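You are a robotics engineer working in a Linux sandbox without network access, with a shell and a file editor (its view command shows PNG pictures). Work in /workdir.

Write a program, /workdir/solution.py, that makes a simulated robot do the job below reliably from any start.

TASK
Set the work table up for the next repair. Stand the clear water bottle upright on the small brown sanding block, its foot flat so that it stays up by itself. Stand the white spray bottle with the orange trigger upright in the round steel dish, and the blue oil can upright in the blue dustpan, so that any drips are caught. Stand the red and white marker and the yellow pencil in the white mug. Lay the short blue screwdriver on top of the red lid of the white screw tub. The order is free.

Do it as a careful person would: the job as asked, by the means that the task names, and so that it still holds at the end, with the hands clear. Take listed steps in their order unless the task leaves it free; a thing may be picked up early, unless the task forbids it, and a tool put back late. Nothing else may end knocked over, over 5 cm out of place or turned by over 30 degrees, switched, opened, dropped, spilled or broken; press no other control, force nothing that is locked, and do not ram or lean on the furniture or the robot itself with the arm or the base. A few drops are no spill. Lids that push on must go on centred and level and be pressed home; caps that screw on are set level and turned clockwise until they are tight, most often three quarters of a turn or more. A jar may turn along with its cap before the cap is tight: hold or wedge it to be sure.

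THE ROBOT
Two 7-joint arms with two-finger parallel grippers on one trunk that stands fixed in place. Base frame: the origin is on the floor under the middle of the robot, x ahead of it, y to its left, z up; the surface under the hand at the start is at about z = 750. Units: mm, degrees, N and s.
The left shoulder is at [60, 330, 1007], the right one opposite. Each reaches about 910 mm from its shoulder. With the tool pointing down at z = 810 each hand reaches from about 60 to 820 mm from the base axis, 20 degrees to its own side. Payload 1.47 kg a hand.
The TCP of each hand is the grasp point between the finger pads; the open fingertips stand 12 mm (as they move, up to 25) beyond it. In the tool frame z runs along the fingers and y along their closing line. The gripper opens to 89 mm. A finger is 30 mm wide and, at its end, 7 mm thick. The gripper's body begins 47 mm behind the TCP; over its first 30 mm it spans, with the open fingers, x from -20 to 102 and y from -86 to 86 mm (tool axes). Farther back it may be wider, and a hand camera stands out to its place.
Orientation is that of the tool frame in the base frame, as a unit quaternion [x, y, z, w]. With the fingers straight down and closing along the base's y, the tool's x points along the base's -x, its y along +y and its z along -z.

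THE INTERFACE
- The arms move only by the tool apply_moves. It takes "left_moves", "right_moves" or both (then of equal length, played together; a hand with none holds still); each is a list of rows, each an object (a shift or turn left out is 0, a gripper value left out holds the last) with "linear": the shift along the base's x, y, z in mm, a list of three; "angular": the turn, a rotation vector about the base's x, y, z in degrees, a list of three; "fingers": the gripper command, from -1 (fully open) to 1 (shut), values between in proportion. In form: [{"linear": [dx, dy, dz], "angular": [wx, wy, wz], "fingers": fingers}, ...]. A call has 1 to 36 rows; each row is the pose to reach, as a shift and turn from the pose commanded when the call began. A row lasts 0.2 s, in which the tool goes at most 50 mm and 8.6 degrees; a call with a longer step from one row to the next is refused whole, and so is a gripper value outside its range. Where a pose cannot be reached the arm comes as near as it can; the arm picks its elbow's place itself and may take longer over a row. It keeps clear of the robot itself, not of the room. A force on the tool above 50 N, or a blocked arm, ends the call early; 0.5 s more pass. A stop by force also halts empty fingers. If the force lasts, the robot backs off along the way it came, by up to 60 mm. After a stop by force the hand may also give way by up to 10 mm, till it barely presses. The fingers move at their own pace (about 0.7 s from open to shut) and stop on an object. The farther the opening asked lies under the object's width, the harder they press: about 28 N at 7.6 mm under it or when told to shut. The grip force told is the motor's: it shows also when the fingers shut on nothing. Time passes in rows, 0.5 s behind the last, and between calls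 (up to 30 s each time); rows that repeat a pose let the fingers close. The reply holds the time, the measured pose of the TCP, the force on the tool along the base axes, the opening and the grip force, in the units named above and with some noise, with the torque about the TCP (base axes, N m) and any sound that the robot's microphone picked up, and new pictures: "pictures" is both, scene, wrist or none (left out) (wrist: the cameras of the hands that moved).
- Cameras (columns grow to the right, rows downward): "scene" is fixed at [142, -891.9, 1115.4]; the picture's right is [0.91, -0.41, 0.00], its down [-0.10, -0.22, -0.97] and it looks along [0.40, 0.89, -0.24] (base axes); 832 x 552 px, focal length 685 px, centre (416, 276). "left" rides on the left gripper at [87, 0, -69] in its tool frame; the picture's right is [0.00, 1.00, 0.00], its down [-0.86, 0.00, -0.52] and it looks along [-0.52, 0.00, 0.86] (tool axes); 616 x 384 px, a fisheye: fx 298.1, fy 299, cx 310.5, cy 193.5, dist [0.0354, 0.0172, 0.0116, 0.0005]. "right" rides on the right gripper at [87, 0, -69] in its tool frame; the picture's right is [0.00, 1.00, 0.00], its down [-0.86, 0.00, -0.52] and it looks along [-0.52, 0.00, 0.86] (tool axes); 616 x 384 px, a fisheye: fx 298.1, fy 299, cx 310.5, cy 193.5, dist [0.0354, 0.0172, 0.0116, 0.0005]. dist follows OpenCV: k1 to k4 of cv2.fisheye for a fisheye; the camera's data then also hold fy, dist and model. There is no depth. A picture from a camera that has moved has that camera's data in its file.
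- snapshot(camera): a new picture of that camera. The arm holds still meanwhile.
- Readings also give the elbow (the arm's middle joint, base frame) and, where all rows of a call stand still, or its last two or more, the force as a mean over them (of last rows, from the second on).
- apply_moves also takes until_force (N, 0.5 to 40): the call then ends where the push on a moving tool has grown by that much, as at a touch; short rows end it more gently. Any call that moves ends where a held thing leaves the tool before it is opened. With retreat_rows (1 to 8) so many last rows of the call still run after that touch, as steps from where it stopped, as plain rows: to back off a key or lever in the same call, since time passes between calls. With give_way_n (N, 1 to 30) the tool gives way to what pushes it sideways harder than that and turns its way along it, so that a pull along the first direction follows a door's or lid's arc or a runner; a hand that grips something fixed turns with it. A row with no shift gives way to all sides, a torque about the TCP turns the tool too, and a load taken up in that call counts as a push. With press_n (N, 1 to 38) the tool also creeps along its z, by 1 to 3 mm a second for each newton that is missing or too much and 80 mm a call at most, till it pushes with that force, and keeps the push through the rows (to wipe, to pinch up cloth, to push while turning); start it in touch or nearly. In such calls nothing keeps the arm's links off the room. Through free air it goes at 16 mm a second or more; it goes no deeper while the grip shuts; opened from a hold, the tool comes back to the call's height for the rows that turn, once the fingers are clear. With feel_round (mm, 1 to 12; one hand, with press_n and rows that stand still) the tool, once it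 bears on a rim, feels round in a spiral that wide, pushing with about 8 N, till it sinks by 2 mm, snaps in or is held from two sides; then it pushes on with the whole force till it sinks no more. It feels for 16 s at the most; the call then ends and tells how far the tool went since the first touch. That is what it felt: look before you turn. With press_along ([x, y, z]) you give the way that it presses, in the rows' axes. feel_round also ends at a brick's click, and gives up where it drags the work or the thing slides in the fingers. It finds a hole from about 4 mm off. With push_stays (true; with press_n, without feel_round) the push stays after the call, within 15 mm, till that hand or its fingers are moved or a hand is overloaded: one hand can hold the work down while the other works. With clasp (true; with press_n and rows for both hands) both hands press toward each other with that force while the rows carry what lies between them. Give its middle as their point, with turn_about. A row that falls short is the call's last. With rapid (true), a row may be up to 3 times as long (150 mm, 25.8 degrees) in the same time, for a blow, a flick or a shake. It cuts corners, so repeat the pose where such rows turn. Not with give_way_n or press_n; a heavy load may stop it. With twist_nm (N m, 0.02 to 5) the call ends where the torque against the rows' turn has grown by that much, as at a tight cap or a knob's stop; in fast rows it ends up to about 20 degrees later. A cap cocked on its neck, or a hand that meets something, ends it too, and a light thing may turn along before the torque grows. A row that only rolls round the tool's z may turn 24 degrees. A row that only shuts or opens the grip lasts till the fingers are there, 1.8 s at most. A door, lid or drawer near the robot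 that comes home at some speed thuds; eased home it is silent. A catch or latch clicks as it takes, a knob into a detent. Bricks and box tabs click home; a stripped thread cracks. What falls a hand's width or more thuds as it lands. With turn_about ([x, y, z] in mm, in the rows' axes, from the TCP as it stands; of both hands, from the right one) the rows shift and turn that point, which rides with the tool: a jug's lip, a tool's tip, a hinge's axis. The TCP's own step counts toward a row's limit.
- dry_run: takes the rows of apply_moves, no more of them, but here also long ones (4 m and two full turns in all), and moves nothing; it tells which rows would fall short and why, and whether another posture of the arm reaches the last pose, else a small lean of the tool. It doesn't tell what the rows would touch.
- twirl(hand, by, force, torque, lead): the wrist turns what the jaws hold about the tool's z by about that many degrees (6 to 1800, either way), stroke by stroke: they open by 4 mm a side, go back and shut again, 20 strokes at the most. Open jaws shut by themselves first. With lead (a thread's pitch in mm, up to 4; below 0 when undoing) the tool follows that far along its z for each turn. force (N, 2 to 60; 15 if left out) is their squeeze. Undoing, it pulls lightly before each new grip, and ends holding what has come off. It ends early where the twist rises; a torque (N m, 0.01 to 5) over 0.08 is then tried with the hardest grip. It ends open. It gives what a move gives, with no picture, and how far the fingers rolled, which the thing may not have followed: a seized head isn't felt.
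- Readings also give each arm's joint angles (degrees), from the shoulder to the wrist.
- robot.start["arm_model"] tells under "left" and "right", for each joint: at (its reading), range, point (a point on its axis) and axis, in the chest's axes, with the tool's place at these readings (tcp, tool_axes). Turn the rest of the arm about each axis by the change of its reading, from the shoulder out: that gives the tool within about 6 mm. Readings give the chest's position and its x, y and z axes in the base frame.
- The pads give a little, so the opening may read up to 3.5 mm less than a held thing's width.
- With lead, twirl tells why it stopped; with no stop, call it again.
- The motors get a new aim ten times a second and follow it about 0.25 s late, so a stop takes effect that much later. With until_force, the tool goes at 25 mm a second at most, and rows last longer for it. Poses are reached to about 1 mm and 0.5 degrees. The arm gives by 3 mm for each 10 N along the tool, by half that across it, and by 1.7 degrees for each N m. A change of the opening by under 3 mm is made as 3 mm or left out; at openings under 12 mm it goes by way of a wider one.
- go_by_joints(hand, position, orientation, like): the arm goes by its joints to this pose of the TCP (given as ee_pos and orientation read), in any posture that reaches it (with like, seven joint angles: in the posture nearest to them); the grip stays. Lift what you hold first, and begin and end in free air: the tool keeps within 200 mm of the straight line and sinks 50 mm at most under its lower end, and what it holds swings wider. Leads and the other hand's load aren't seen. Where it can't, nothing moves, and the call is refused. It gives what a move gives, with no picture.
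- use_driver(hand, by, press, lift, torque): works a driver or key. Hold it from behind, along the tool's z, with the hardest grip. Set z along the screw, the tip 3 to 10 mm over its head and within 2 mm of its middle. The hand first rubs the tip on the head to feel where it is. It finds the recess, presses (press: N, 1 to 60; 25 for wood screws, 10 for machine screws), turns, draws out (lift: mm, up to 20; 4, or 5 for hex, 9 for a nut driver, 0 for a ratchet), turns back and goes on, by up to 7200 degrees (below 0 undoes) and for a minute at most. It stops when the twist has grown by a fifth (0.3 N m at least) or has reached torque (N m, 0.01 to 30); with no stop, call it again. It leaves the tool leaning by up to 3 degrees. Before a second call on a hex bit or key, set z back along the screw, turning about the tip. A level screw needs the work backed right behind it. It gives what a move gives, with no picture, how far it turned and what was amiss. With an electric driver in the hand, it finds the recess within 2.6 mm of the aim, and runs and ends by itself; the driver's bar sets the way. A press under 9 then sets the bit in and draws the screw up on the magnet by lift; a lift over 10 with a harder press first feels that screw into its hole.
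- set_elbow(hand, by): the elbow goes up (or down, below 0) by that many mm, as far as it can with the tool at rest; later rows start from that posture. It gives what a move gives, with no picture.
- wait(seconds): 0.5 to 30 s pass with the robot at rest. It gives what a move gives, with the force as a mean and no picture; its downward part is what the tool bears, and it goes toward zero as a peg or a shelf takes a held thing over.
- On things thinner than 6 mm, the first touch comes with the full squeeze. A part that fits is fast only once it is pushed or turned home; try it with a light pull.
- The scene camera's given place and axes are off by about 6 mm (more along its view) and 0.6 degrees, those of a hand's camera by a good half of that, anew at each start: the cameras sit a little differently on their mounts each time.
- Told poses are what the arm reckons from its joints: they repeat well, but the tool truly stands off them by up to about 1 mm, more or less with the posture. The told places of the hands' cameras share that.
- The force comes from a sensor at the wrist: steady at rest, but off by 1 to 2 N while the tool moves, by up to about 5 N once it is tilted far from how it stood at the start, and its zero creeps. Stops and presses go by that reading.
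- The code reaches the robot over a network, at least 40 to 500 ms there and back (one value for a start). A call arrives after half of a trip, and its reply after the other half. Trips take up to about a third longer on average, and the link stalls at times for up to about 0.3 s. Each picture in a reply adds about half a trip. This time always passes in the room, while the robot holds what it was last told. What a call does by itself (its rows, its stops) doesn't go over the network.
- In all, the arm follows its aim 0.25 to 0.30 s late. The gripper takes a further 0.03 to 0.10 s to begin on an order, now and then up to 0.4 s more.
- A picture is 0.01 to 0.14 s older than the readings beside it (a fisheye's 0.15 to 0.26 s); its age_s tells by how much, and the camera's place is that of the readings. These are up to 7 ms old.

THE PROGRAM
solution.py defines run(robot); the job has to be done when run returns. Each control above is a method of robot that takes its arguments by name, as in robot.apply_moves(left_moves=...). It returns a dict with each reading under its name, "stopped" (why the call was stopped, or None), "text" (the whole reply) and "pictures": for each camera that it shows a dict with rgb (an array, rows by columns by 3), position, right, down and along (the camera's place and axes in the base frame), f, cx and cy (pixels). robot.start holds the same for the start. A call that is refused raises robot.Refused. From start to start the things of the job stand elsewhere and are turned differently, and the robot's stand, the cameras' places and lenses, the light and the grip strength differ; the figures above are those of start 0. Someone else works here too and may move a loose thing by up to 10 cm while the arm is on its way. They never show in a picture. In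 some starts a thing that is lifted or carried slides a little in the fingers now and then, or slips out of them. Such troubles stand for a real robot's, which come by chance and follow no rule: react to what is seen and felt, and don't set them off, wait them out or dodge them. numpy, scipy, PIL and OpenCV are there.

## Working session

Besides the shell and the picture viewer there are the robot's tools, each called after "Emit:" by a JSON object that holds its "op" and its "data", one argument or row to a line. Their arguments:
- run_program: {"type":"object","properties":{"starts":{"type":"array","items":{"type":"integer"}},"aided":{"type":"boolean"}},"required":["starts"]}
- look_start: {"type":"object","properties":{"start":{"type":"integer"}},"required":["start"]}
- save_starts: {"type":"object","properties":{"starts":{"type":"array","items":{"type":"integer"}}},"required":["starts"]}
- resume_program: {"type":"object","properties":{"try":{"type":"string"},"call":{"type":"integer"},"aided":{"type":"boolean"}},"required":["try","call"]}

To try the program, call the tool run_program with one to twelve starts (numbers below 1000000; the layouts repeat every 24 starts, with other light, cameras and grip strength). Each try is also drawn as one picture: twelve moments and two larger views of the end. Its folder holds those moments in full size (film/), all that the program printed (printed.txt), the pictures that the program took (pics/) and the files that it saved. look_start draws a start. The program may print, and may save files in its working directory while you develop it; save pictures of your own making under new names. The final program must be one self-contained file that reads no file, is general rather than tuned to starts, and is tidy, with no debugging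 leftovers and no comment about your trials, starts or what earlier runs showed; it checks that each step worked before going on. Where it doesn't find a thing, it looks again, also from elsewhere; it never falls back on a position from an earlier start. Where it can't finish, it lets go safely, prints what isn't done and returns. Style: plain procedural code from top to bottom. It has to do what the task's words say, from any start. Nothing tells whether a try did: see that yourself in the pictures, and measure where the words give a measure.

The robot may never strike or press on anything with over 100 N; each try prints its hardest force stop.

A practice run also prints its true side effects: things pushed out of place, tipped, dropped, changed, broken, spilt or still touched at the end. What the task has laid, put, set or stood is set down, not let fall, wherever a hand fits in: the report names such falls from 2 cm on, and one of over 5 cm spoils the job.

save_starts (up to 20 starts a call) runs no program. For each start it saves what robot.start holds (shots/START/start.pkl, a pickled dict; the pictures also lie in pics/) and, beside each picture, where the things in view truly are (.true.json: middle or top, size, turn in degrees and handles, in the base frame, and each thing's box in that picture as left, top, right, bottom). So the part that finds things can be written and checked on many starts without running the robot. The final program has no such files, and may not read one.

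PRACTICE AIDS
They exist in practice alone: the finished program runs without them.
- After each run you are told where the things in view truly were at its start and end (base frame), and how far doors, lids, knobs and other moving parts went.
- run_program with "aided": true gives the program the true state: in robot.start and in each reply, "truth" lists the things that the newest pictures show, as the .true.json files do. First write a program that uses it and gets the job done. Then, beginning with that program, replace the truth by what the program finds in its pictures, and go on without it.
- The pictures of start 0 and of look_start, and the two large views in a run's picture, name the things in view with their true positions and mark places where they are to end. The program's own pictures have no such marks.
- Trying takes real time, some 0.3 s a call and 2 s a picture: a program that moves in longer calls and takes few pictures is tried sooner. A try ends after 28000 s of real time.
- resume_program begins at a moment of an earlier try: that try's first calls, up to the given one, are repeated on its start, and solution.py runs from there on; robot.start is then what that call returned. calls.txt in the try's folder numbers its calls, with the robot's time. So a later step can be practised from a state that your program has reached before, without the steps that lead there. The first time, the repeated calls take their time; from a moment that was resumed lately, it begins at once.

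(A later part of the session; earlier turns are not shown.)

View /workdir/dev/o.png

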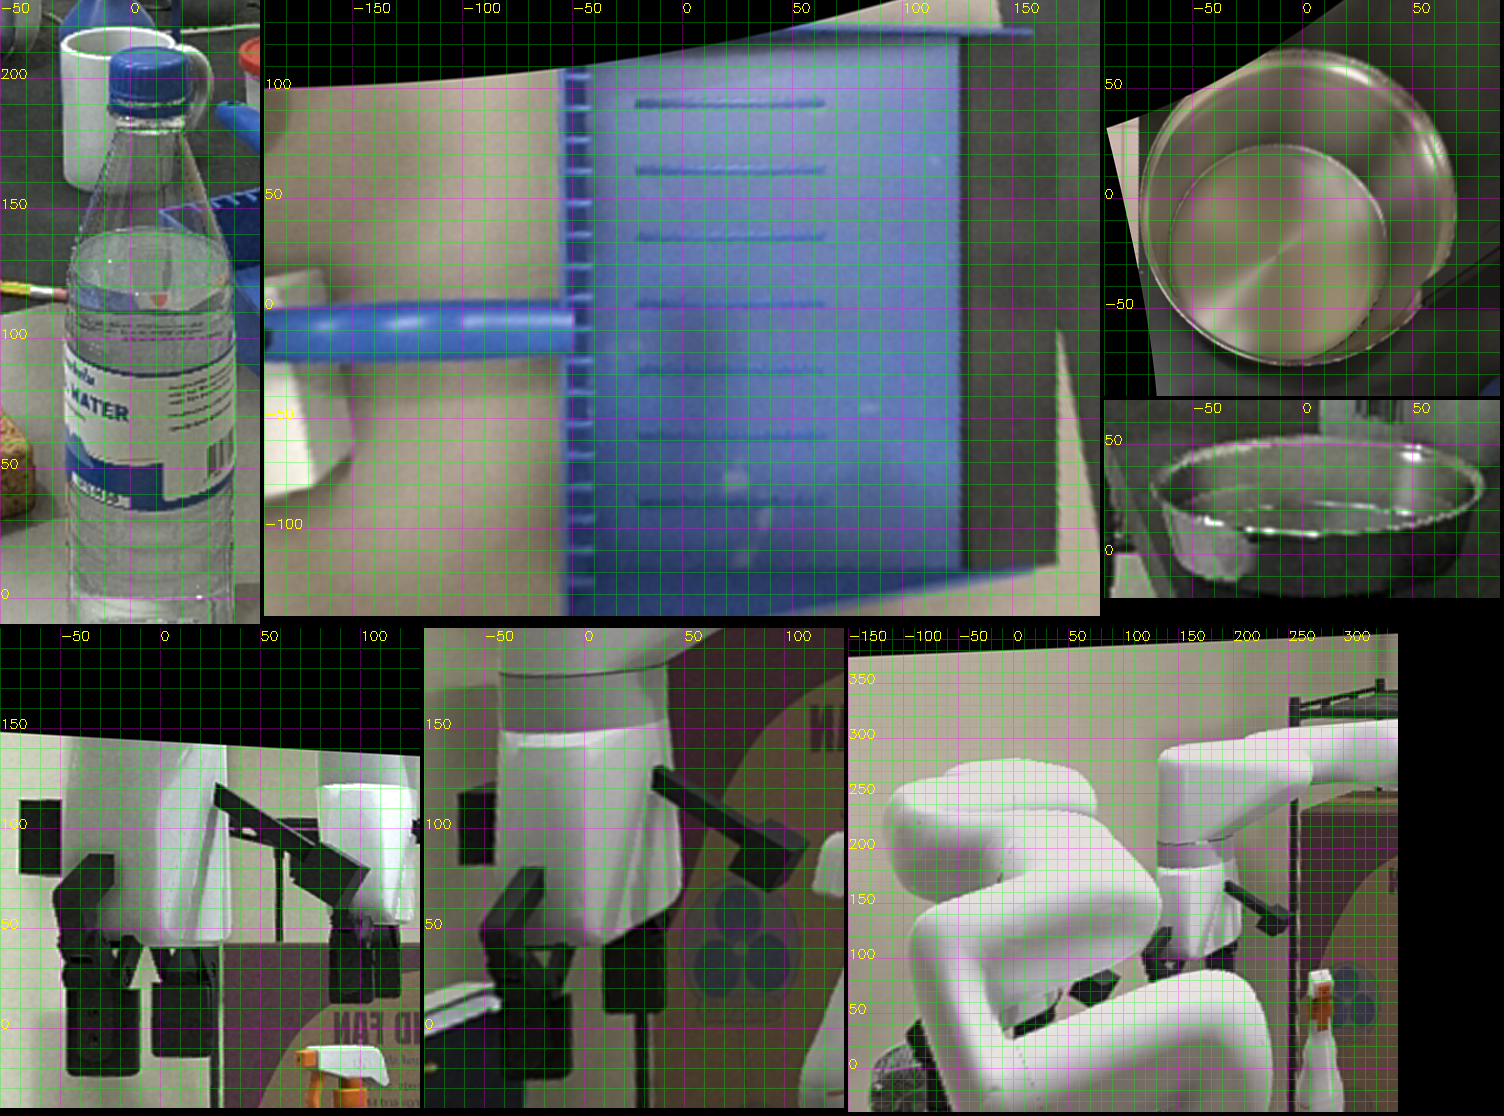

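```bash
cd /workdir
mkdir -p src; cat > src/a_base.py <<'E'
"""Set the work table up for the next repair.

The hand cameras find each thing by fitting a coloured solid model to the pictures. A kinematic model of
the arms then picks a hand, a grip and a path that keep clear of everything else. Each thing is looked at
again just before it is gripped, set down by touch, and checked afterwards.

Lengths are in mm and angles in degrees. A pose is a 4 x 4 matrix in the base frame.
"""
import cv2
import numpy as np
from scipy import ndimage
from scipy.optimize import least_squares, minimize
from scipy.spatial import ConvexHull, cKDTree
from scipy.spatial.transform import Rotation

TABLE = 750.0
FULL_OPENING = 89.0
HANDS = ("left", "right")
SIDE = {"left": 1, "right": -1}
UP = np.array([0.0, 0.0, 1.0])

# What the program knows: the robot, its last reply, the arm models and the poses of the things.
state = {}


class Trouble(Exception):
    """A step did not go as planned."""


# ---------------------------------------------------------------- poses

def shift(x=0.0, y=0.0, z=0.0):
    pose = np.eye(4)
    pose[:3, 3] = x, y, z
    return pose


def turn(axis, angle):
    pose = np.eye(4)
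    pose[:3, :3] = Rotation.from_euler(axis, angle, degrees=True).as_matrix()
    return pose


def moved(poses, offset):
    """The poses, shifted along the base axes."""
    poses = np.array(poses)
    poses[..., :3, 3] += offset
    return poses


def apply(pose, points):
    return points @ np.swapaxes(pose[..., :3, :3], -1, -2) + pose[..., None, :3, 3]


def turn_between(start, end):
    """Rotation vectors, in degrees about the base axes, that turn start into end."""
    change = end[..., :3, :3] @ np.swapaxes(start[..., :3, :3], -1, -2)
    return Rotation.from_matrix(change.reshape(-1, 3, 3)).as_rotvec(degrees=True).reshape(change.shape[:-1])


def heading(pose):
    return np.degrees(np.arctan2(pose[1, 0], pose[0, 0]))


def pointing(yaw, tilt):
    """The tool pointing down with its camera toward yaw, then tilted so that the fingers swing that way."""
    return turn("z", yaw) @ turn("y", -tilt) @ turn("x", 180)


# ---------------------------------------------------------------- the things

def lathe(*rings, depth=1.0):
    """An upright round solid from (height, radius) rings; depth flattens it along y."""
    a = np.linspace(0, 2 * np.pi, 20, endpoint=False)
    return np.array([(r * c, r * s * depth, z) for z, r in rings for c, s in zip(np.cos(a), np.sin(a))])


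def rod(height, *rings):
    """A round solid that lies along x at this height, from (x, radius) rings."""
    return lathe(*rings)[::2, ::-1] + height * UP


def slab(y0, y1, *outline):
    """A prism from y0 to y1 with an (x, z) outline."""
    return np.array([(x, y, z) for x, z in outline for y in (y0, y1)], float)


def strip(colour, half_width, half_thickness, *line):
    """A bent bar that follows an (x, z) line."""
    steps = [(dx * half_thickness, dz * half_thickness) for dx, dz in ((1, 0), (0, 1), (-1, 0), (0, -1))]
    return [(colour, slab(-half_width, half_width, *[(x + dx, z + dz) for x, z in pair for dx, dz in steps]))
            for pair in zip(line, line[1:])]


# Convex parts and their colours. The origin of a thing lies on the surface that it rests on.
SHAPES = {
    "bottle": [("clear", lathe((0, 30), (8, 32), (125, 32), (160, 24), (190, 13))),
               ("clear", lathe((190, 13), (200, 15))),
               ("blue", lathe((200, 16), (216, 15.5)))],
    "block": [("cork", slab(-31, 31, (-55, 0), (55, 0), (55, 30), (-55, 30)))],
    "spray": [("label", lathe((0, 52), (6, 55), (85, 55), depth=0.53)),
              ("white", np.vstack([lathe((85, 55), (110, 52), (130, 43), depth=0.53), lathe((178, 14))])),
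              ("white", lathe((178, 14), (196, 14))),
              ("orange", lathe((196, 17), (216, 17), (228, 14))),
              ("white", slab(-12, 12, (-44, 243), (-44, 260), (-37, 269), (26, 266), (37, 248), (41, 226), (0, 231))),
              ("orange", slab(-8, 8, (-57, 245), (-57, 262), (-44, 262), (-44, 245))),
              ("orange", slab(-6, 6, (-39, 240), (-31, 238), (-34, 197), (-40, 193), (-44, 212)))],
    "dish": [("steel", lathe((0, 64), (42, 74)))],
    "can": [("blue", lathe((0, 39), (62, 39), (95, 18))),
            ("brass", lathe((95, 19.5), (108, 19.5))),
            ("brass", lathe((108, 8.5), (126, 8.5))),
            *strip("brass", 3.5, 3.5, (0, 126), (-15, 150), (-37, 168), (-65, 177), (-92, 180), (-121, 178)),
            *strip("blue", 7, 1.5, (39, 15), (62, 28), (62, 92), (53, 98), (19, 102)),
            *strip("steel", 6, 1.5, (8, 124), (30, 127), (60, 117))],
    "pan": [("blue", slab(-116, 116, (-112, 0), (-112, 3), (69, 3), (69, 0))),
            ("black", slab(-120, 120, (69, 0), (69, 3), (113, 1), (113, 0))),
            ("blue", slab(-114, 114, (-113, 0), (-113, 58), (-102, 58), (-110, 0))),
            ("blue", slab(114, 120, (-113, 0), (-113, 58), (-20, 45), (100, 3), (100, 0))),
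            ("blue", slab(-120, -114, (-113, 0), (-113, 58), (-20, 45), (100, 3), (100, 0))),
            ("blue", slab(-11, 11, (-110, 35), (-110, 53), (-229, 64), (-229, 48)))],
    "marker": [("red", rod(9, (-67.5, 8), (-59, 8))),
               ("white", rod(9, (-59, 8.5), (20, 8.5))),
               ("red", rod(9, (20, 9), (62, 9), (67.5, 5)))],
    "pencil": [("other", rod(4, (-86, 3.7), (-63, 3.7))),
               ("yellow", rod(4, (-63, 3.9), (72, 3.9))),
               ("other", rod(4, (72, 3.7), (86, 0.5)))],
    "mug": [("white", lathe((0, 37), (5, 39), (95, 39))),
            *strip("white", 6, 4, (39, 80), (60, 82), (73, 68), (73, 44), (58, 26), (39, 22))],
    "screwdriver": [("blue", rod(15, (-15, 9), (-8, 13), (18, 15), (36, 14.5), (47, 7))),
                    ("steel", rod(15, (-47, 1.5), (-38, 3), (-15, 3)))],
    "tub": [("label", lathe((0, 48), (61, 53))),
            ("red", lathe((61, 57), (71, 57)))],
}

# Where each thing goes, in the preferred order: small things first, while the hands have the most room.
GOALS = {"screwdriver": "tub", "marker": "mug", "pencil": "mug", "can": "pan", "spray": "dish", "bottle": "block"}
# The height at which a thing rests in or on its goal.
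FLOOR = {"tub": 71, "mug": 7, "pan": 3, "dish": 2, "block": 30}
# The width of each thing where it is gripped.
WIDTH = {"screwdriver": 28, "marker": 17, "pencil": 7.5, "can": 39, "spray": 24, "bottle": 32}
HALF_LENGTH = {"marker": 67.5, "pencil": 86}
UPRIGHT = ("can", "spray", "bottle")


def skin(name, spacing):
    """Points all over the surface of a thing."""
    weights = np.array([(i, j, 30 - i - j) for i in range(31) for j in range(31 - i)]) / 30
    points = np.vstack([(weights @ part[ConvexHull(part).simplices]).reshape(-1, 3) for _, part in SHAPES[name]])
    return points[np.unique(np.round(points / spacing), axis=0, return_index=True)[1]]


E
cat > src/b_arm.py <<'E'
# ---------------------------------------------------------------- the arms

def arm_model(start, hand):
    told = start["arm_model"][hand]
    points, axes = np.array(told["point"], float), np.array(told["axis"], float)
    axes /= np.linalg.norm(axes, axis=1, keepdims=True)
    twists = np.zeros((7, 4, 4))
    twists[:, :3, :3] = np.cross(np.eye(3), axes[:, None])
    twists[:, :3, 3] = np.cross(points, axes)
    chest, tool = shift(*start["chest position"]), shift(*told["tcp"])
    chest[:3, :3], tool[:3, :3] = np.transpose(start["chest axes"]), np.transpose(told["tool_axes"])
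    return {"at": np.array(told["at"]), "range": np.array(told["range"]), "points": points, "axes": axes,
            "twists": twists, "chest": chest, "tool": tool}


def forward(hand, joints):
    """The tool's pose, and a point and the axis of each joint, for one posture or an array of them."""
    arm = state["arms"][hand]
    angles = np.radians(joints - arm["at"])[..., None, None]
    links = np.eye(4) + np.sin(angles) * arm["twists"] + (1 - np.cos(angles)) * (arm["twists"] @ arm["twists"])
    link = arm["chest"]
    for i in range(7):
        link = links[..., i, :, :] = link @ links[..., i, :, :]
    turns = links[..., :3, :3]
    points = (turns @ arm["points"][..., None])[..., 0] + links[..., :3, 3]
    return link @ arm["tool"], points, (turns @ arm["axes"][..., None])[..., 0]


def track(hand, joints, poses, rounds, elbow_up=False):
    """Move the joints as little as possible to reach the poses, as the robot does; also tell which arrive."""
    for _ in range(rounds):
        tool, points, axes = forward(hand, joints)
        error = np.concatenate([(poses - tool)[..., :3, 3] / 300, np.radians(turn_between(tool, poses))], -1)
        effect = np.concatenate([np.cross(axes, tool[..., None, :3, 3] - points) / 300, axes], -1)
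        if elbow_up:
            effect[..., 2, :] = 0
        damped = np.swapaxes(effect, -1, -2) @ effect + 0.002 * np.eye(6)
        step = np.degrees(effect @ np.linalg.solve(damped, error[..., None]))[..., 0]
        joints = joints + step / np.maximum(1, np.abs(step).max(-1, keepdims=True) / 25)
    return joints, np.linalg.norm(error, axis=-1) < 0.01


def inverse(hand, poses):
    """Postures with the elbow straight up that reach the poses, and which of them arrive."""
    wrist = poses[:, :3, 3] - 250 * poses[:, :3, 2] - forward(hand, np.zeros(7))[1][1]
    joints = np.tile([0.0, 10, 0, 100, 0, 70, 0], (len(poses), 1))
    joints[:, 0] = -SIDE[hand] * np.degrees(np.arctan2(wrist[:, 1], wrist[:, 0]))
    tool = forward(hand, joints)[0]
    swing = np.cross(tool[:, :3, 2], poses[:, :3, 2])
    swing *= 1 + 0.3 * np.sum(swing ** 2, axis=1, keepdims=True)
    level = Rotation.from_rotvec(swing).as_matrix() @ tool[:, :3, :3]
    roll = np.arctan2(np.sum(poses[:, :3, 0] * level[:, :, 1], 1), np.sum(poses[:, :3, 0] * level[:, :, 0], 1))
    joints[:, 6] = -SIDE[hand] * np.degrees(roll)
    joints, arrived = track(hand, joints, poses, 16, elbow_up=True)
    return (joints + 180) % 360 - 180, arrived


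def leeway(hand, joints):
    """How many degrees postures are from a joint's stop or from a stretched elbow."""
    low, high = state["arms"][hand]["range"].T.copy()
    low[3] = 22
    return np.minimum(joints - low, high - joints).min(-1)


def tip_reach(opening):
    """How far the fingertips stand beyond the TCP: they swing forward on their links as they close."""
    return np.sqrt(55 ** 2 - (opening / 2 - 9) ** 2) - 30


def hand_balls(opening):
    """Balls (x, y, z, radius) in the tool frame that cover the hand; the fingers come first."""
    tip, gap = tip_reach(opening), opening / 2
    balls = [(x, side * (gap + out), tip - back, radius) for side in (-1, 1)
             for out, back, radius, xs in ((4, 4, 4, (-11, -4, 4, 11)), (5, 14, 6, (-9, 0, 9)), (7, 27, 8, (-7, 7)),
                                           (12, 44, 13, (-3, 3)), (24, 62, 16, (0,))) for x in xs]
    balls += [(0, side * (gap + 22), -68, 20) for side in (-1, 1)]
    balls += [(x, y, -57, 11) for x in (-10, 10) for y in (-44, -22, 0, 22, 44)]
    balls += [(0, y, z, radius) for y in (-26, 0, 26) for z, radius in ((-84, 30), (-116, 37))]
    return np.array(balls + [(0, 0, -155, 50), (-52, 0, -100, 23), (88, 0, -81, 24), (58, 0, -110, 16)], float)


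def arm_balls(hand, joints, opening):
    """Centres and radii of balls that cover the hand and the arm in these postures."""
    tool, points, axes = forward(hand, joints)
    shoulder, elbow, wrist = points[..., 1, :], points[..., 3, :], points[..., 5, :]
    forearm, across = SIDE[hand] * axes[..., 4, :], axes[..., 5, :]
    links = [tool[..., :3, 3] - back * tool[..., :3, 2] for back in (200, 245, 280)]
    links += [wrist + back * forearm + out * across for back in (0, 70) for out in (-45, 45)]
    links += [wrist + back * forearm for back in (140, 210, 280)]
    links += [elbow + out * axes[..., 3, :] for out in (-35, 35)] + [(shoulder + elbow) / 2]
    balls = hand_balls(opening)
    centres = np.concatenate([apply(tool, balls[:, :3]), np.stack(links, -2)], -2)
    return centres, np.concatenate([balls[:, 3], [50] * 7, [58] * 3, [70] * 3])


def obstacles(hand, without=()):
    """A search tree of points on everything that this hand could run into."""
    other = HANDS[hand == "left"]
    centres, radii = arm_balls(other, joints_of(other), FULL_OPENING)
    ways = np.array([way for way in np.ndindex(3, 3, 3) if way != (1, 1, 1)]) - 1.0
    ways /= np.linalg.norm(ways, axis=1, keepdims=True)
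    clouds = [(centres[:, None] + (radii[:, None, None] + 25) * ways)[radii > 15].reshape(-1, 3), state["clutter"]]
    clouds += [apply(pose, state["skins"][name]) for name, pose in state["things"].items() if name not in without]
    return cKDTree(np.vstack(clouds))


def distance(tree, points):
    return np.minimum(tree.query(points, distance_upper_bound=130)[0], 130)


def clearance(hand, joints, opening, tree):
    """The least gap between the arm and the obstacles, the table top or the room beyond the table's ends."""
    centres, radii = arm_balls(hand, joints, opening)
    gaps = distance(tree, centres)
    gaps = np.minimum(gaps, np.where(radii > 15, centres[..., 2] - TABLE, np.inf))
    gaps = np.minimum(gaps, np.minimum(centres[..., 1] + 560, 800 - centres[..., 1]))
    return (gaps - radii).min(-1)


def load_clearance(tools, name, grip, tree):
    """The least gap between a held thing and the obstacles."""
    return distance(tree, apply(tools @ np.linalg.inv(grip), state["hulls"][name])).min(-1)


# ---------------------------------------------------------------- moving

def reading(hand, what):
    return state["reply"][f"{hand}_{what}"]


def joints_of(hand):
    return np.array(reading(hand, "joint angles"), float)


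def tool_of(hand):
    pose = shift(*reading(hand, "ee_pos"))
    pose[:3, :3] = Rotation.from_quat(reading(hand, "orientation")).as_matrix()
    return pose


def command(control, **arguments):
    """Call one of the robot's controls and keep its reply."""
    robot = state["robot"]
    try:
        reply = getattr(robot, control)(**arguments)
    except robot.Refused as refusal:
        raise Trouble(f"{control} was refused: {refusal}")
    state["reply"] = {**state["reply"], **reply}
    return reply


def play(hand, poses, opening=None, **options):
    """Send poses of the tool as rows, and tell why the robot stopped early, if it did."""
    for first in range(0, len(poses), 36):
        start = tool_of(hand)
        rows = [{"linear": (pose - start)[:3, 3].tolist(), "angular": turn_between(start, pose).tolist()}
                for pose in poses[first:first + 36]]
        if opening is not None:
            rows = [dict(row, fingers=1 - 2 * opening / FULL_OPENING) for row in rows]
        stopped = command("apply_moves", **{f"{hand}_moves": rows}, **options)["stopped"]
        if stopped:
            return stopped
    return None


def line(start, end, pace=30.0):
    """Poses from start to end that set off and arrive softly, with pace mm a row at the most."""
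    way, swing = (end - start)[:3, 3], turn_between(start, end)
    count = int(1.6 * max(np.linalg.norm(way) / pace, np.linalg.norm(swing) / 7)) + 2
    shares = (1 - np.cos(np.pi * np.arange(1, count + 1) / count)) / 2
    poses = moved([start] * count, shares[:, None] * way)
    poses[:, :3, :3] = Rotation.from_rotvec(shares[:, None] * swing, degrees=True).as_matrix() @ start[:3, :3]
    return poses


def follow(hand, poses, opening=None):
    stopped = play(hand, [*poses, poses[-1]], opening)
    if stopped:
        raise Trouble(f"the {hand} arm stopped: {stopped}")
    if np.linalg.norm((tool_of(hand) - poses[-1])[:3, 3]) > 6:
        raise Trouble(f"the {hand} arm fell short of its aim")


def glide(hand, pose, pace=30.0, opening=None):
    follow(hand, line(tool_of(hand), pose, pace), opening)


def feel_down(hand, depth, force, pace):
    """Sink by up to depth and tell whether the hand, or what it holds, touched something."""
    start, count = tool_of(hand), int(depth / pace) + 1
    poses = moved([start] * count, -depth * np.arange(1, count + 1)[:, None] / count * UP)
    return bool(play(hand, [*poses, poses[-1]], until_force=force))


def set_fingers(hand, opening):
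    row = {"fingers": 1 - 2 * opening / FULL_OPENING}
    command("apply_moves", **{f"{hand}_moves": [row] * 4})
    return reading(hand, "opening")


def route(hand, target, opening, load=None):
    """Postures that lead to the target posture with the most room, straight or by way of higher ones."""
    start = joints_of(hand)
    tree = obstacles(hand, without=load[:1] if load else ())
    ends = forward(hand, np.array([start, target]))[0]
    ways = [[]]
    for rise in (70, 140, 220, 320):
        high, arrived = track(hand, np.array([start, target]), moved(ends, rise * UP), 12)
        high = [[posture] if good else [] for posture, good in zip(high, arrived & (leeway(hand, high) > 3))]
        ways += [high[0], high[1], high[0] + high[1], high[0] + [state["home"][hand]] + high[1]]
    best, most = None, -np.inf
    for way in ways:
        stops = [start, *way, target]
        joints = np.vstack([np.linspace(a, b, int(np.abs(b - a).max() / 3) + 2) for a, b in zip(stops, stops[1:])])
        tools = forward(hand, joints)[0]
        gaps = np.minimum(clearance(hand, joints, opening, tree), tools[:, 2, 3] - TABLE - 30)
        if load:
            gaps = np.minimum(gaps, load_clearance(tools, *load, tree))
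            gaps = np.minimum(gaps, apply(tools @ np.linalg.inv(load[1]), state["hulls"][load[0]])[..., 2].min(-1) - TABLE)
        spare = gaps.min() - min(30, gaps[0] - 3, gaps[-1] - 3)
        if spare > most:
            best, most = stops[1:], spare
        if spare >= 0:
            break
    if most < -15:
        raise Trouble(f"the {hand} arm has no clear way")
    return best


def travel(hand, target, load=None):
    """Go to a posture through free air, in hops short enough to keep to the checked path."""
    for stop in route(hand, target, reading(hand, "opening"), load):
        start = joints_of(hand)
        for joints in np.linspace(start, stop, int(np.abs(stop - start)[:6].max() / 45) + 2)[1:]:
            pose = forward(hand, joints)[0]
            reply = command("go_by_joints", hand=hand, position=pose[:3, 3].tolist(), like=joints.tolist(),
                            orientation=Rotation.from_matrix(pose[:3, :3]).as_quat().tolist())
            if reply["stopped"]:
                raise Trouble(f"the {hand} arm stopped: {reply['stopped']}")


def go_home(hand):
    if np.abs(joints_of(hand) - state["home"][hand]).max() > 5:
        travel(hand, state["home"][hand])


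E
cat > src/d_plan.py <<'E'
# ---------------------------------------------------------------- planning

def open_for(name):
    return WIDTH[name] + (36 if name in UPRIGHT else 28)


def pinch(name, point, yaw, tilt, sink):
    """The tool's pose in a thing's frame, with the pads on this point and their lowest edge sink below it."""
    sine, cosine = np.sin(np.radians(abs(tilt))), np.cos(np.radians(tilt))
    inward = min(sink / max(sine, 1e-6), 30) / 2
    beyond = tip_reach(WIDTH[name]) - (sink - inward * sine) / cosine
    return shift(*point) @ pointing(yaw, tilt) @ shift(np.sign(tilt) * (15 - inward), 0, -beyond)


def grips(name):
    """The ways to grip a thing, and a cost for each."""
    if name == "bottle":
        ways = [(pinch(name, (0, 0, 207), yaw, tilt, 14), tilt / 5)
                for yaw in range(0, 360, 15) for tilt in (0, 25)]
    elif name == "spray":
        ways = [(pinch(name, (0, 0, 249), yaw, tilt, 19), abs(tilt) / 5)
                for yaw in (0, 180) for tilt in (-20, 0, 20, 35)]
    elif name == "can":
        ways = [(pinch(name, (0, 0, 102), yaw + skew, tilt, 7.5), abs(skew) / 12 + abs(abs(tilt) - 10) / 20)
                for yaw, tilts in ((0, (0, -8, -16, -25)), (180, (30, 40, 50))) for tilt in tilts
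                for skew in (-25, 0, 25)]
    elif name == "screwdriver":
        ways = [(pinch(name, (x, 0, 15), yaw, tilt, 13), abs(tilt) / 15 + abs(x - 18) / 8)
                for x in (10, 18, 26) for yaw in (0, 180) for tilt in (-15, 0, 15, 25, 35, 45)]
    else:
        radius, spots = (9, (-54, -48)) if name == "marker" else (4, (-62, -50, -38))
        ways = [(turn("z", yaw) @ pinch(name, (x, 0, radius), 0, tilt, radius - 0.8),
                 abs(tilt - 35) / 10 + (x - spots[0]) / 8)
                for x in spots for yaw in (0, 180) for tilt in (25, 35, 45)]
    return np.array([way for way, _ in ways]), np.array([cost for _, cost in ways])


def goal_poses(name):
    """The poses in which a thing may be let go at its goal, and a cost for each."""
    goal = state["things"][GOALS[name]] @ shift(z=FLOOR[GOALS[name]])
    yaws = [turn("z", yaw) for yaw in range(0, 360, 15)]
    if name in HALF_LENGTH:
        centred = shift(-HALF_LENGTH[name], 0, -WIDTH[name] / 2)
        ways = [(goal @ yaw @ shift(-lean, aside) @ turn("y", 90 + lean) @ centred @ turn("z", end),
                 abs(lean - 16) / 8 + abs(aside) / 12)
                for yaw in yaws for lean in (8, 16) for end in (0, 180)
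                for aside in ((0,) if name == "marker" else (-16, 0, 16))]
    elif name == "can":
        ways = [(goal @ shift(x, y) @ yaw, np.hypot(x + 10, y) / 10)
                for yaw in yaws for x, y in ((-10, 0), (-10, -30), (-10, 30), (-35, 0))]
    elif name == "screwdriver":
        ways = [(goal @ yaw @ shift(-8), 0) for yaw in yaws]
    else:
        ways = [(goal @ yaw, 0) for yaw in yaws]
    return np.array([way for way, _ in ways]), np.array([cost for _, cost in ways], float)


def relay_poses(name):
    """Free places on the table between the arms, where one hand can leave a thing for the other."""
    tree, nearest = obstacles("left", without=(name,)), min(pose[0, 3] for pose in state["things"].values())
    toward = state["things"][GOALS[name]][1, 3]
    ways = [(shift(x, y, TABLE) @ turn("z", 180 + yaw), abs(yaw) / 20 + abs(y - toward) / 60)
            for x in nearest + np.arange(70, 200, 40) for y in range(-160, 161, 40) for yaw in range(-60, 61, 30)]
    poses, costs = np.array([way for way, _ in ways]), np.array([cost for _, cost in ways])
    room = distance(tree, apply(poses, state["hulls"][name])).min(-1)
    costs = np.where(room > 20, costs + np.maximum(0, 60 - room) / 8, np.inf)
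    best = np.argsort(costs)[:60]
    return poses[best], costs[best]


def way_out(name, tools, at_goal):
    """The offset from a pose that grips a thing to the pose from which the open hand comes and to which it leaves."""
    if name in UPRIGHT:
        return -70 * tools[..., :3, 2]
    if name in HALF_LENGTH and at_goal:
        return 40 * UP - 50 * tools[..., :3, 2]
    return 60 * UP - 25 * tools[..., :3, 2]


def hover_height(name):
    """How far above its place a thing is held before it is lowered."""
    return {"mug": 125, "dish": 62}.get(GOALS[name], 30)


def rate(hand, tools, offsets, opening, tree):
    """Postures for poses of the tool, and a cost that is infinite unless the arm can go from them along the offsets."""
    joints, good = inverse(hand, tools)
    costs = np.full(len(tools), np.inf)
    good = np.flatnonzero(good & (leeway(hand, joints) > 8))
    if not len(good):
        return joints, costs
    room, free = clearance(hand, joints[good], opening, tree), leeway(hand, joints[good])
    for offset in offsets:
        path = joints[good]
        for share in (1 / 3, 2 / 3, 1):
            path, arrived = track(hand, path, moved(tools, share * offset)[good], 4)
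            room = np.minimum(room, clearance(hand, path, opening, tree))
            free = np.minimum(free, np.where(arrived, leeway(hand, path), 0))
    wrist = np.maximum(0, 20 - np.abs(joints[good, 5])) / 3 + np.maximum(0, np.abs(joints[good, 4]) - 70) / 20
    cost = np.maximum(0, 30 - room) / 5 + np.maximum(0, 12 - room) + np.maximum(0, 28 - free) / 3 + wrist
    costs[good] = np.where((room > 1.5) & (free > 8), cost, np.inf)
    return joints, costs


def carry_path(hand, name, grip, joints, target, target_joints):
    """The lowest clear path that carries an upright thing to a pose above its place, or None."""
    start = forward(hand, joints)[0]
    tree = obstacles(hand, without=(name,))
    sweep = forward(hand, np.linspace(joints, target_joints, 20))[0]
    yaws = np.unwrap([heading(tool) for tool in sweep], period=360)
    way = (target - start)[:3, 3]
    count = int(np.clip(max(np.linalg.norm(way) / 14, abs(yaws[-1] - yaws[0]) / 4.5), 8, 70))
    shares = (1 - np.cos(np.pi * np.arange(count + 1) / count)) / 2
    level = np.array([turn("z", share * (yaws[-1] - yaws[0])) @ start for share in shares])
    level[:, :3, 3] = start[:3, 3] + shares[:, None] * way
    foot = (start @ np.linalg.inv(grip))[2, 3] - TABLE
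    aside = np.cross(way, UP) / max(np.linalg.norm(way[:2]), 1)
    options = sorted(((height, bend) for height in (35, 50, 65, 85, 110, 135, 165, 200) for bend in
                      (0, -50, 50, -100, 100, -160, 160)), key=lambda option: option[0] + abs(option[1]) / 5)
    paths = np.array([moved(level, bend * np.sin(np.pi * shares)[:, None] * aside) for _, bend in options])
    paths[..., 2, 3] = np.maximum([[start[2, 3] - foot + height] for height, _ in options], target[2, 3])
    clear = [path for path in paths if load_clearance(path, name, grip, tree).min() > 16]
    for path in clear[:12]:
        poses = np.concatenate([line(start, path[0], 20), path, line(path[-1], target, 20)])
        postures, good = [joints], True
        for pose in poses:
            posture, arrived = track(hand, postures[-1], pose, 3)
            good = good and arrived and np.abs(posture - postures[-1]).max() < 20
            postures.append(posture)
        postures = np.array(postures)
        if good and leeway(hand, postures).min() > 6 and clearance(hand, postures, WIDTH[name], tree).min() > 3:
            return poses
    return None


def places(hand, name, grip, joints, targets):
    """Ways to set a gripped thing down in one of the target poses: (cost, target, posture) each."""
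    poses, costs = targets
    tools = poses @ grip
    usable = np.isfinite(costs) & (tools[:, 2, 2] < -0.3) & (tools[:, 2, 3] >= poses[:, 2, 3])
    poses, costs, tools = poses[usable], costs[usable], tools[usable]
    if not len(poses):
        return []
    offsets = [hover_height(name) * UP, way_out(name, tools, at_goal=True)]
    postures, more = rate(hand, tools, offsets, open_for(name), obstacles(hand, without=(name,)))
    room = load_clearance(tools, name, grip, obstacles(hand, without=(name, GOALS[name])))
    costs = costs + more + np.maximum(0, 20 - room) / (3 if name in HALF_LENGTH else 2)
    costs = costs + np.abs(postures - joints).sum(-1) / 80
    return [way for way in zip(costs, poses, postures) if np.isfinite(way[0])]


def plan(name, targets):
    """The best hand, grip and posture with which to take a thing to one of the target poses, or None."""
    options = []
    ways, costs = grips(name)
    tools = state["things"][name] @ ways
    for hand in HANDS:
        tree = obstacles(hand, without=() if name in UPRIGHT else (name,))
        offsets = [way_out(name, tools, at_goal=False)]
        postures, more = rate(hand, tools, offsets, open_for(name), tree)
        total = costs + more
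        for i in np.argsort(total)[:14]:
            if np.isfinite(total[i]):
                ends = sorted(places(hand, name, ways[i], postures[i], targets), key=lambda way: way[0])
                options += [(total[i] + cost, hand, ways[i], postures[i], pose, end) for cost, pose, end in ends[:3]]
    for cost, hand, grip, posture, pose, end in sorted(options, key=lambda option: option[0])[:15]:
        above = moved(pose @ grip, hover_height(name) * UP)
        if name not in UPRIGHT or carry_path(hand, name, grip, posture, above, end) is not None:
            return {"cost": cost, "hand": hand, "grip": grip, "posture": posture, "pose": pose, "end": end}
    return None


E
cat > dev/truth.py <<'E'
NAMES={'marker pen':'marker','mug':'mug','pencil':'pencil','oil can':'can','dustpan':'pan','stubby screwdriver':'screwdriver','water bottle':'bottle','sanding block':'block','degreaser spray':'spray','steel parts dish':'dish'}
OFF={'mug':-18,'can':30,'pan':58}
def from_truth(things):
    out={};fan=None
    for t in things:
        n=NAMES.get(t['name'])
        if t['name']=='lid' and t['size'][0]>100:
            out['tub']=shift(t['centre'][0],t['centre'][1],750)
        if n:
            out[n]=shift(t['centre'][0],t['centre'][1],t['foot_top_z'][0] if abs(t['foot_top_z'][0]-750)>1.5 else 750)@turn('z',t['yaw'])@shift(OFF.get(n,0))
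            if n in HALF_LENGTH and t['foot_top_z'][1]-t['foot_top_z'][0]>60:
                h=t['foot_top_z'][1]-t['foot_top_z'][0]
                el=np.degrees(np.arcsin(min(1,(h-WIDTH[n]*.4)/2/HALF_LENGTH[n])))
                P=shift(*t['centre'])@turn('z',t['yaw'])
                sg=1
                if 'mug' in state.get('things',{}):
                    sg=np.sign((P[:2,3]-state['things']['mug'][:2,3])@P[:2,0]) or 1
                out[n]=P@turn('y',-sg*el)@shift(z=-WIDTH[n]/2)
    return out
def fan_cloud(tub):
    o=tub[:3,3]-[760,-10,750]
    g=np.array([(x,y,z) for x in range(598,660,10) for y in range(265,450,10) for z in range(750,935,10)],float)
    g=(g-[606,353,0])@turn('z',5)[:3,:3].T+[606,353,0]
    h=np.array([(x,y,z) for x in range(660,1000,15) for y in range(290,480,15) for z in range(750,900 if x<780 else 1010,15)],float)
    s=np.array([(x,y,z) for x in range(520,610,10) for y in range(-520,-430,10) for z in range(750,800,10)],float)
    return np.vstack([g,h,s])+o
E
cat > dev/off.py <<'E'
import sys,json,pickle,time
sys.path.insert(0,'/workdir/dev')
import glob
src=''.join(open(f).read() for f in sorted(glob.glob('/workdir/src/[a-e]_*.py')))
exec(compile(src,'src','exec'));exec(open('/workdir/dev/truth.py').read())
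np.set_printoptions(precision=1,suppress=True,linewidth=200)
def load(s): return pickle.load(open(f'/workdir/shots/{s}/start.pkl','rb'))
def true_start(s):
    return [t for c in ('scene','left','right') for t in json.load(open(f'/workdir/shots/{s}/pics/000_{c}.true.json'))['things']]
SK={n:skin(n,6) for n in SHAPES};HU={n:skin(n,14 if n in UPRIGHT else 8) for n in GOALS}
def setup(s):
    st=load(s);state.clear()
    state.update(reply=dict(st),arms={h:arm_model(st,h) for h in HANDS},skins=SK,hulls=HU)
    state['things']=from_truth(true_start(s));state['clutter']=fan_cloud(state['things']['tub'])
    state['home']={h:inverse(h,(shift(360,SIDE[h]*330,1170)@pointing(0,10))[None])[0][0] for h in HANDS}
    for h in HANDS: state['reply'][h+'_joint angles']=state['home'][h]
E
cat > dev/tplan.py <<'E'
from off import *
def desc(T): return 'yaw%4.0f tilt%3.0f'%(heading(T),np.degrees(np.arcsin(T[2,0])))
for s in map(int,sys.argv[1:]):
    setup(s);out=[]
    for n in GOALS:
        t=time.time();p=plan(n,goal_poses(n));tag=''
        if p is None:
            p=plan(n,relay_poses(n));tag='relay '
            if p is not None:
                tag+='%s %.0f '%(p['hand'][0],p['cost']);state['things'][n]=p['pose'];p=plan(n,goal_poses(n))
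        if p is None: out.append(f'{n[:4]} {tag}NONE');continue
        out.append('%s %s%s %.0f t%.0f (%.0fs)'%(n[:4],tag,p['hand'][0],p['cost'],np.degrees(np.arcsin(p['grip'][2,0])),time.time()-t))
        state['things'][n]=p['pose']
    print(s,' | '.join(out),flush=True)
E
cd dev; python3 -c "
from off import *
setup(0);print(state['home'],{n:len(v) for n,v in SK.items()},{n:len(v) for n,v in HU.items()})
st=load(0);print(forward('left',np.array(st['left_joint angles']))[0])
c,r=arm_balls('left',state['home']['left'],89);print(c[-13:]);c,r=arm_balls('right',state['home']['right'],89);print(c[-13:])
"; export OMP_NUM_THREADS=1; (python3 tplan.py 0 1 2 3 4 5 > a.txt & python3 tplan.py 6 7 8 9 10 11 > b.txt; wait; cat a.txt b.txt)
```

```text
{'left': array([ -0. , -38.9,   0. , 119.6,   0. ,  89.3,  -0. ]), 'right': array([ -0. , -38.9,   0. , 119.6,   0. ,  89.3,  -0. ])} {'bottle': 1453, 'block': 642, 'spray': 2373, 'dish': 1530, 'can': 1350, 'pan': 3122, 'marker': 238, 'pencil': 166, 'mug': 1152, 'screwdriver': 214, 'tub': 1567} {'screwdriver': 137, 'marker': 141, 'pencil': 46, 'can': 263, 'spray': 440, 'bottle': 251}
[[  -1.     0.     0.   371.9]
 [   0.     1.     0.   123.8]
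 [  -0.     0.    -1.  1087.9]
 [   0.     0.     0.     1. ]]
[[ 325.3  330.  1367. ]
 [ 317.5  330.  1411.3]
 [ 311.4  330.  1445.7]
 [ 242.4  285.  1399.9]
 [ 242.4  375.  1399.9]
 [ 173.3  285.  1388.6]
 [ 173.3  375.  1388.6]
 [ 104.2  330.  1377.3]
 [  35.1  330.  1366.1]
 [ -34.   330.  1354.8]
 [ -83.1  295.1 1268.2]
 [ -83.1  365.1 1268.2]
 [ -11.5  330.1 1137.7]]
[[ 325.3 -330.  1367. ]
 [ 317.5 -330.  1411.3]
 [ 311.4 -330.  1445.7]
 [ 242.2 -375.  1399.8]
 [ 242.2 -285.  1399.8]
 [ 173.1 -375.  1388.5]
 [ 173.2 -285.  1388.5]
 [ 104.  -330.  1377.2]
 [  35.  -329.9 1366. ]
 [ -34.1 -329.9 1354.7]
 [ -83.3 -364.8 1268.1]
 [ -83.3 -294.8 1268.1]
 [ -11.7 -329.9 1137.7]]
0 scre r 14 t25 (2s) | mark relay NONE | penc l 4 t35 (3s) | can relay l 8 r 4 t-8 (20s) | spra l 3 t0 (2s) | bott r 3 t0 (2s)
1 scre r 16 t35 (1s) | mark l 7 t35 (1s) | penc r 10 t35 (2s) | can l 26 t50 (18s) | spra l 3 t0 (2s) | bott r 3 t0 (2s)
2 scre l 38 t35 (1s) | mark l 10 t35 (2s) | penc r 12 t35 (3s) | can r 4 t-16 (14s) | spra l 3 t0 (3s) | bott r 3 t0 (2s)
3 scre l 16 t25 (2s) | mark l 22 t35 (1s) | penc l 11 t35 (4s) | can r 8 t30 (14s) | spra l 3 t0 (3s) | bott r 3 t0 (2s)
4 scre r 19 t25 (3s) | mark r 8 t35 (2s) | penc l 25 t35 (1s) | can l 8 t-16 (5s) | spra l 4 t0 (3s) | bott r 3 t0 (1s)
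5 scre r 15 t25 (2s) | mark r 9 t35 (1s) | penc l 10 t45 (2s) | can relay l 8 r 4 t-8 (21s) | spra l 3 t0 (3s) | bott r 3 t0 (2s)
6 scre l 17 t25 (1s) | mark r 10 t35 (2s) | penc r 10 t35 (3s) | can relay l 11 r 5 t-16 (19s) | spra l 3 t0 (3s) | bott r 3 t0 (2s)
7 scre r 29 t25 (0s) | mark l 17 t35 (1s) | penc l 13 t35 (4s) | can r 7 t-25 (10s) | spra l 4 t0 (2s) | bott r 3 t0 (2s)
8 scre r 15 t25 (2s) | mark l 20 t35 (1s) | penc r 12 t35 (4s) | can relay l 9 r 4 t-8 (19s) | spra l 3 t0 (3s) | bott r 3 t0 (1s)
9 scre relay r 3 NONE | mark l 7 t35 (1s) | penc l 14 t35 (1s) | can r 5 t40 (9s) | spra l 4 t0 (3s) | bott r 3 t0 (2s)
10 scre relay r 6 l 16 t35 (6s) | mark r 8 t35 (1s) | penc r 12 t35 (3s) | can r 4 t-16 (12s) | spra l 3 t0 (1s) | bott r 3 t0 (2s)
11 scre r 15 t25 (1s) | mark l 9 t35 (2s) | penc l 12 t35 (2s) | can relay l 12 r 3 t-8 (43s) | spra l 3 t0 (3s) | bott r 3 t0 (1s)
```

```bash
cd /workdir/dev; cat > dbg.py <<'E'
from off import *
def show(s,n,place=False,hands=HANDS):
    setup(s);ways,c=grips(n)
    for h in hands:
        if not place: T=state['things'][n]@ways;tree=obstacles(h,(n,))
        else:
            g=ways[place];T=goal_poses(n)[0]@g;tree=obstacles(h,(n,))
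        q,ok=inverse(h,T);cen,rad=arm_balls(h,q,open_for(n));d=distance(tree,cen)-rad
        for i in range(len(T)):
            if place and not ok[i]:continue
            k=d[i].argmin()
            print(h[0],i,'yaw%4.0f t%3.0f'%(heading(T[i]),np.degrees(np.arcsin(T[i][2,0]))),ok[i],q[i].round(),'lee %.0f'%leeway(h,q[i]),'gap %.0f'%d[i,k],'ball',k,cen[i,k].round())
if __name__=='__main__':
    show(0,'marker');show(9,'screwdriver',place=17)
E
python3 dbg.py
```

```text
l 0 yaw  73 t 25 False [ 64.  88.   0.   5. -16. 101. 135.] lee -17 gap -3 ball 7 [ 379. -226.  778.]
l 1 yaw  73 t 35 False [ 66.  89.   0.   3. -21. 108. 136.] lee -19 gap 3 ball 7 [ 368. -204.  779.]
l 2 yaw  73 t 45 False [ 68.  91.   0.   2. -26. 113. 136.] lee -20 gap 19 ball 9 [ 351. -188.  796.]
l 3 yaw-107 t 25 True [ 46.  51.   0.  78.  32.  43. -83.] lee 56 gap -7 ball 9 [ 535. -213.  797.]
l 4 yaw-107 t 35 True [ 44.  50.   0.  82.  49.  42. -98.] lee 60 gap -9 ball 9 [ 536. -209.  795.]
l 5 yaw-107 t 45 True [  42.   50.    0.   83.   64.   45. -113.] lee 61 gap -10 ball 9 [ 538. -205.  792.]
l 6 yaw  73 t 25 False [ 64.  88.   0.   5. -16. 101. 135.] lee -17 gap -5 ball 7 [ 382. -224.  778.]
l 7 yaw  73 t 35 False [ 66.  89.   0.   3. -21. 108. 136.] lee -19 gap 5 ball 7 [ 371. -202.  779.]
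l 8 yaw  73 t 45 False [ 68.  91.   0.   2. -26. 113. 136.] lee -20 gap 21 ball 9 [ 354. -186.  796.]
l 9 yaw-107 t 25 True [ 46.  51.   0.  77.  32.  44. -83.] lee 55 gap -6 ball 9 [ 534. -219.  797.]
l 10 yaw-107 t 35 True [ 45.  50.   0.  81.  49.  42. -98.] lee 59 gap -7 ball 9 [ 535. -215.  795.]
l 11 yaw-107 t 45 True [  42.   51.    0.   83.   64.   45. -112.] lee 61 gap -8 ball 11 [ 551. -204.  806.]
r 0 yaw  73 t 25 True [  -7.    9.    0.  143.   49.   33. -123.] lee 38 gap -25 ball 46 [ 440. -405.  961.]
r 1 yaw  73 t 35 True [ -12.   12.    0.  141.   60.   41. -137.] lee 38 gap -36 ball 42 [ 439. -410.  907.]
r 2 yaw  73 t 45 True [ -18.   15.    0.  139.   66.   51. -147.] lee 28 gap -38 ball 42 [ 432. -432.  889.]
r 3 yaw-107 t 25 True [ 23.  25.   0. 116. -23.  57. 145.] lee 30 gap -7 ball 9 [ 535. -213.  797.]
r 4 yaw-107 t 35 True [ 26.  31.   0. 108. -27.  68. 150.] lee 25 gap -9 ball 9 [ 536. -209.  795.]
r 5 yaw-107 t 45 True [ 30.  38.   0. 100. -30.  79. 152.] lee 23 gap -10 ball 9 [ 538. -205.  792.]
r 6 yaw  73 t 25 True [  -6.    9.    0.  143.   50.   33. -123.] lee 38 gap -22 ball 46 [ 442. -399.  961.]
r 7 yaw  73 t 35 True [ -11.   12.    0.  141.   61.   41. -136.] lee 39 gap -34 ball 42 [ 441. -405.  907.]
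r 8 yaw  73 t 45 True [ -17.   15.    0.  139.   67.   50. -147.] lee 28 gap -41 ball 42 [ 434. -426.  889.]
r 9 yaw-107 t 25 True [ 22.  25.   0. 117. -23.  57. 145.] lee 30 gap -6 ball 9 [ 534. -219.  797.]
r 10 yaw-107 t 35 True [ 26.  31.   0. 109. -27.  68. 149.] lee 26 gap -7 ball 9 [ 535. -215.  795.]
r 11 yaw-107 t 45 True [ 29.  38.   0. 101. -30.  79. 152.] lee 23 gap -8 ball 11 [ 551. -204.  806.]
l 0 yaw   0 t 45 True [ 22.  55.   0.  69. -50.  20.  64.] lee 47 gap 6 ball 12 [818.   8. 831.]
l 1 yaw  15 t 45 True [ 26.  59.   0.  60. -52.  36.  78.] lee 38 gap 6 ball 0 [809.  73. 831.]
l 2 yaw  30 t 45 True [ 29.  69.   0.  41. -48.  54.  83.] lee 19 gap 6 ball 0 [801.  72. 831.]
l 19 yaw -75 t 45 True [ 12.  73.   0.  34.  47.  59. -83.] lee 12 gap 6 ball 12 [781.  24. 831.]
l 20 yaw -60 t 45 True [ 16.  60.   0.  58.  52.  39. -79.] lee 36 gap 6 ball 0 [842.  49. 831.]
l 21 yaw -45 t 45 True [ 20.  56.   0.  68.  52.  23. -68.] lee 46 gap 6 ball 0 [838.  57. 831.]
l 22 yaw -30 t 45 True [ 23.  55.   0.  73.  35.   9. -40.] lee 51 gap 6 ball 0 [833.  64. 831.]
l 23 yaw -15 t 45 True [ 20.  54.   0.  75. -28.   7.  31.] lee 53 gap 6 ball 12 [809.   7. 831.]
r 0 yaw   0 t 45 True [ 29.  66.   0.  50. -43.  30.  60.] lee 28 gap 6 ball 12 [818.   8. 831.]
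r 1 yaw  15 t 45 True [ 26.  63.   0.  59. -29.  16.  36.] lee 37 gap 6 ball 0 [809.  73. 831.]
r 2 yaw  30 t 45 True [ 27.  62.   0.  61.  12.  12. -14.] lee 39 gap 6 ball 0 [801.  72. 831.]
r 3 yaw  45 t 45 True [ 25.  64.   0.  55.  39.  22. -51.] lee 33 gap 7 ball 0 [793.  68. 831.]
r 4 yaw  60 t 45 True [ 22.  69.   0.  43.  44.  39. -66.] lee 21 gap 6 ball 12 [842.  31. 831.]
r 23 yaw -15 t 45 True [ 33.  81.   0.  22. -42.  52.  67.] lee -0 gap 6 ball 0 [825.  68. 831.]
```

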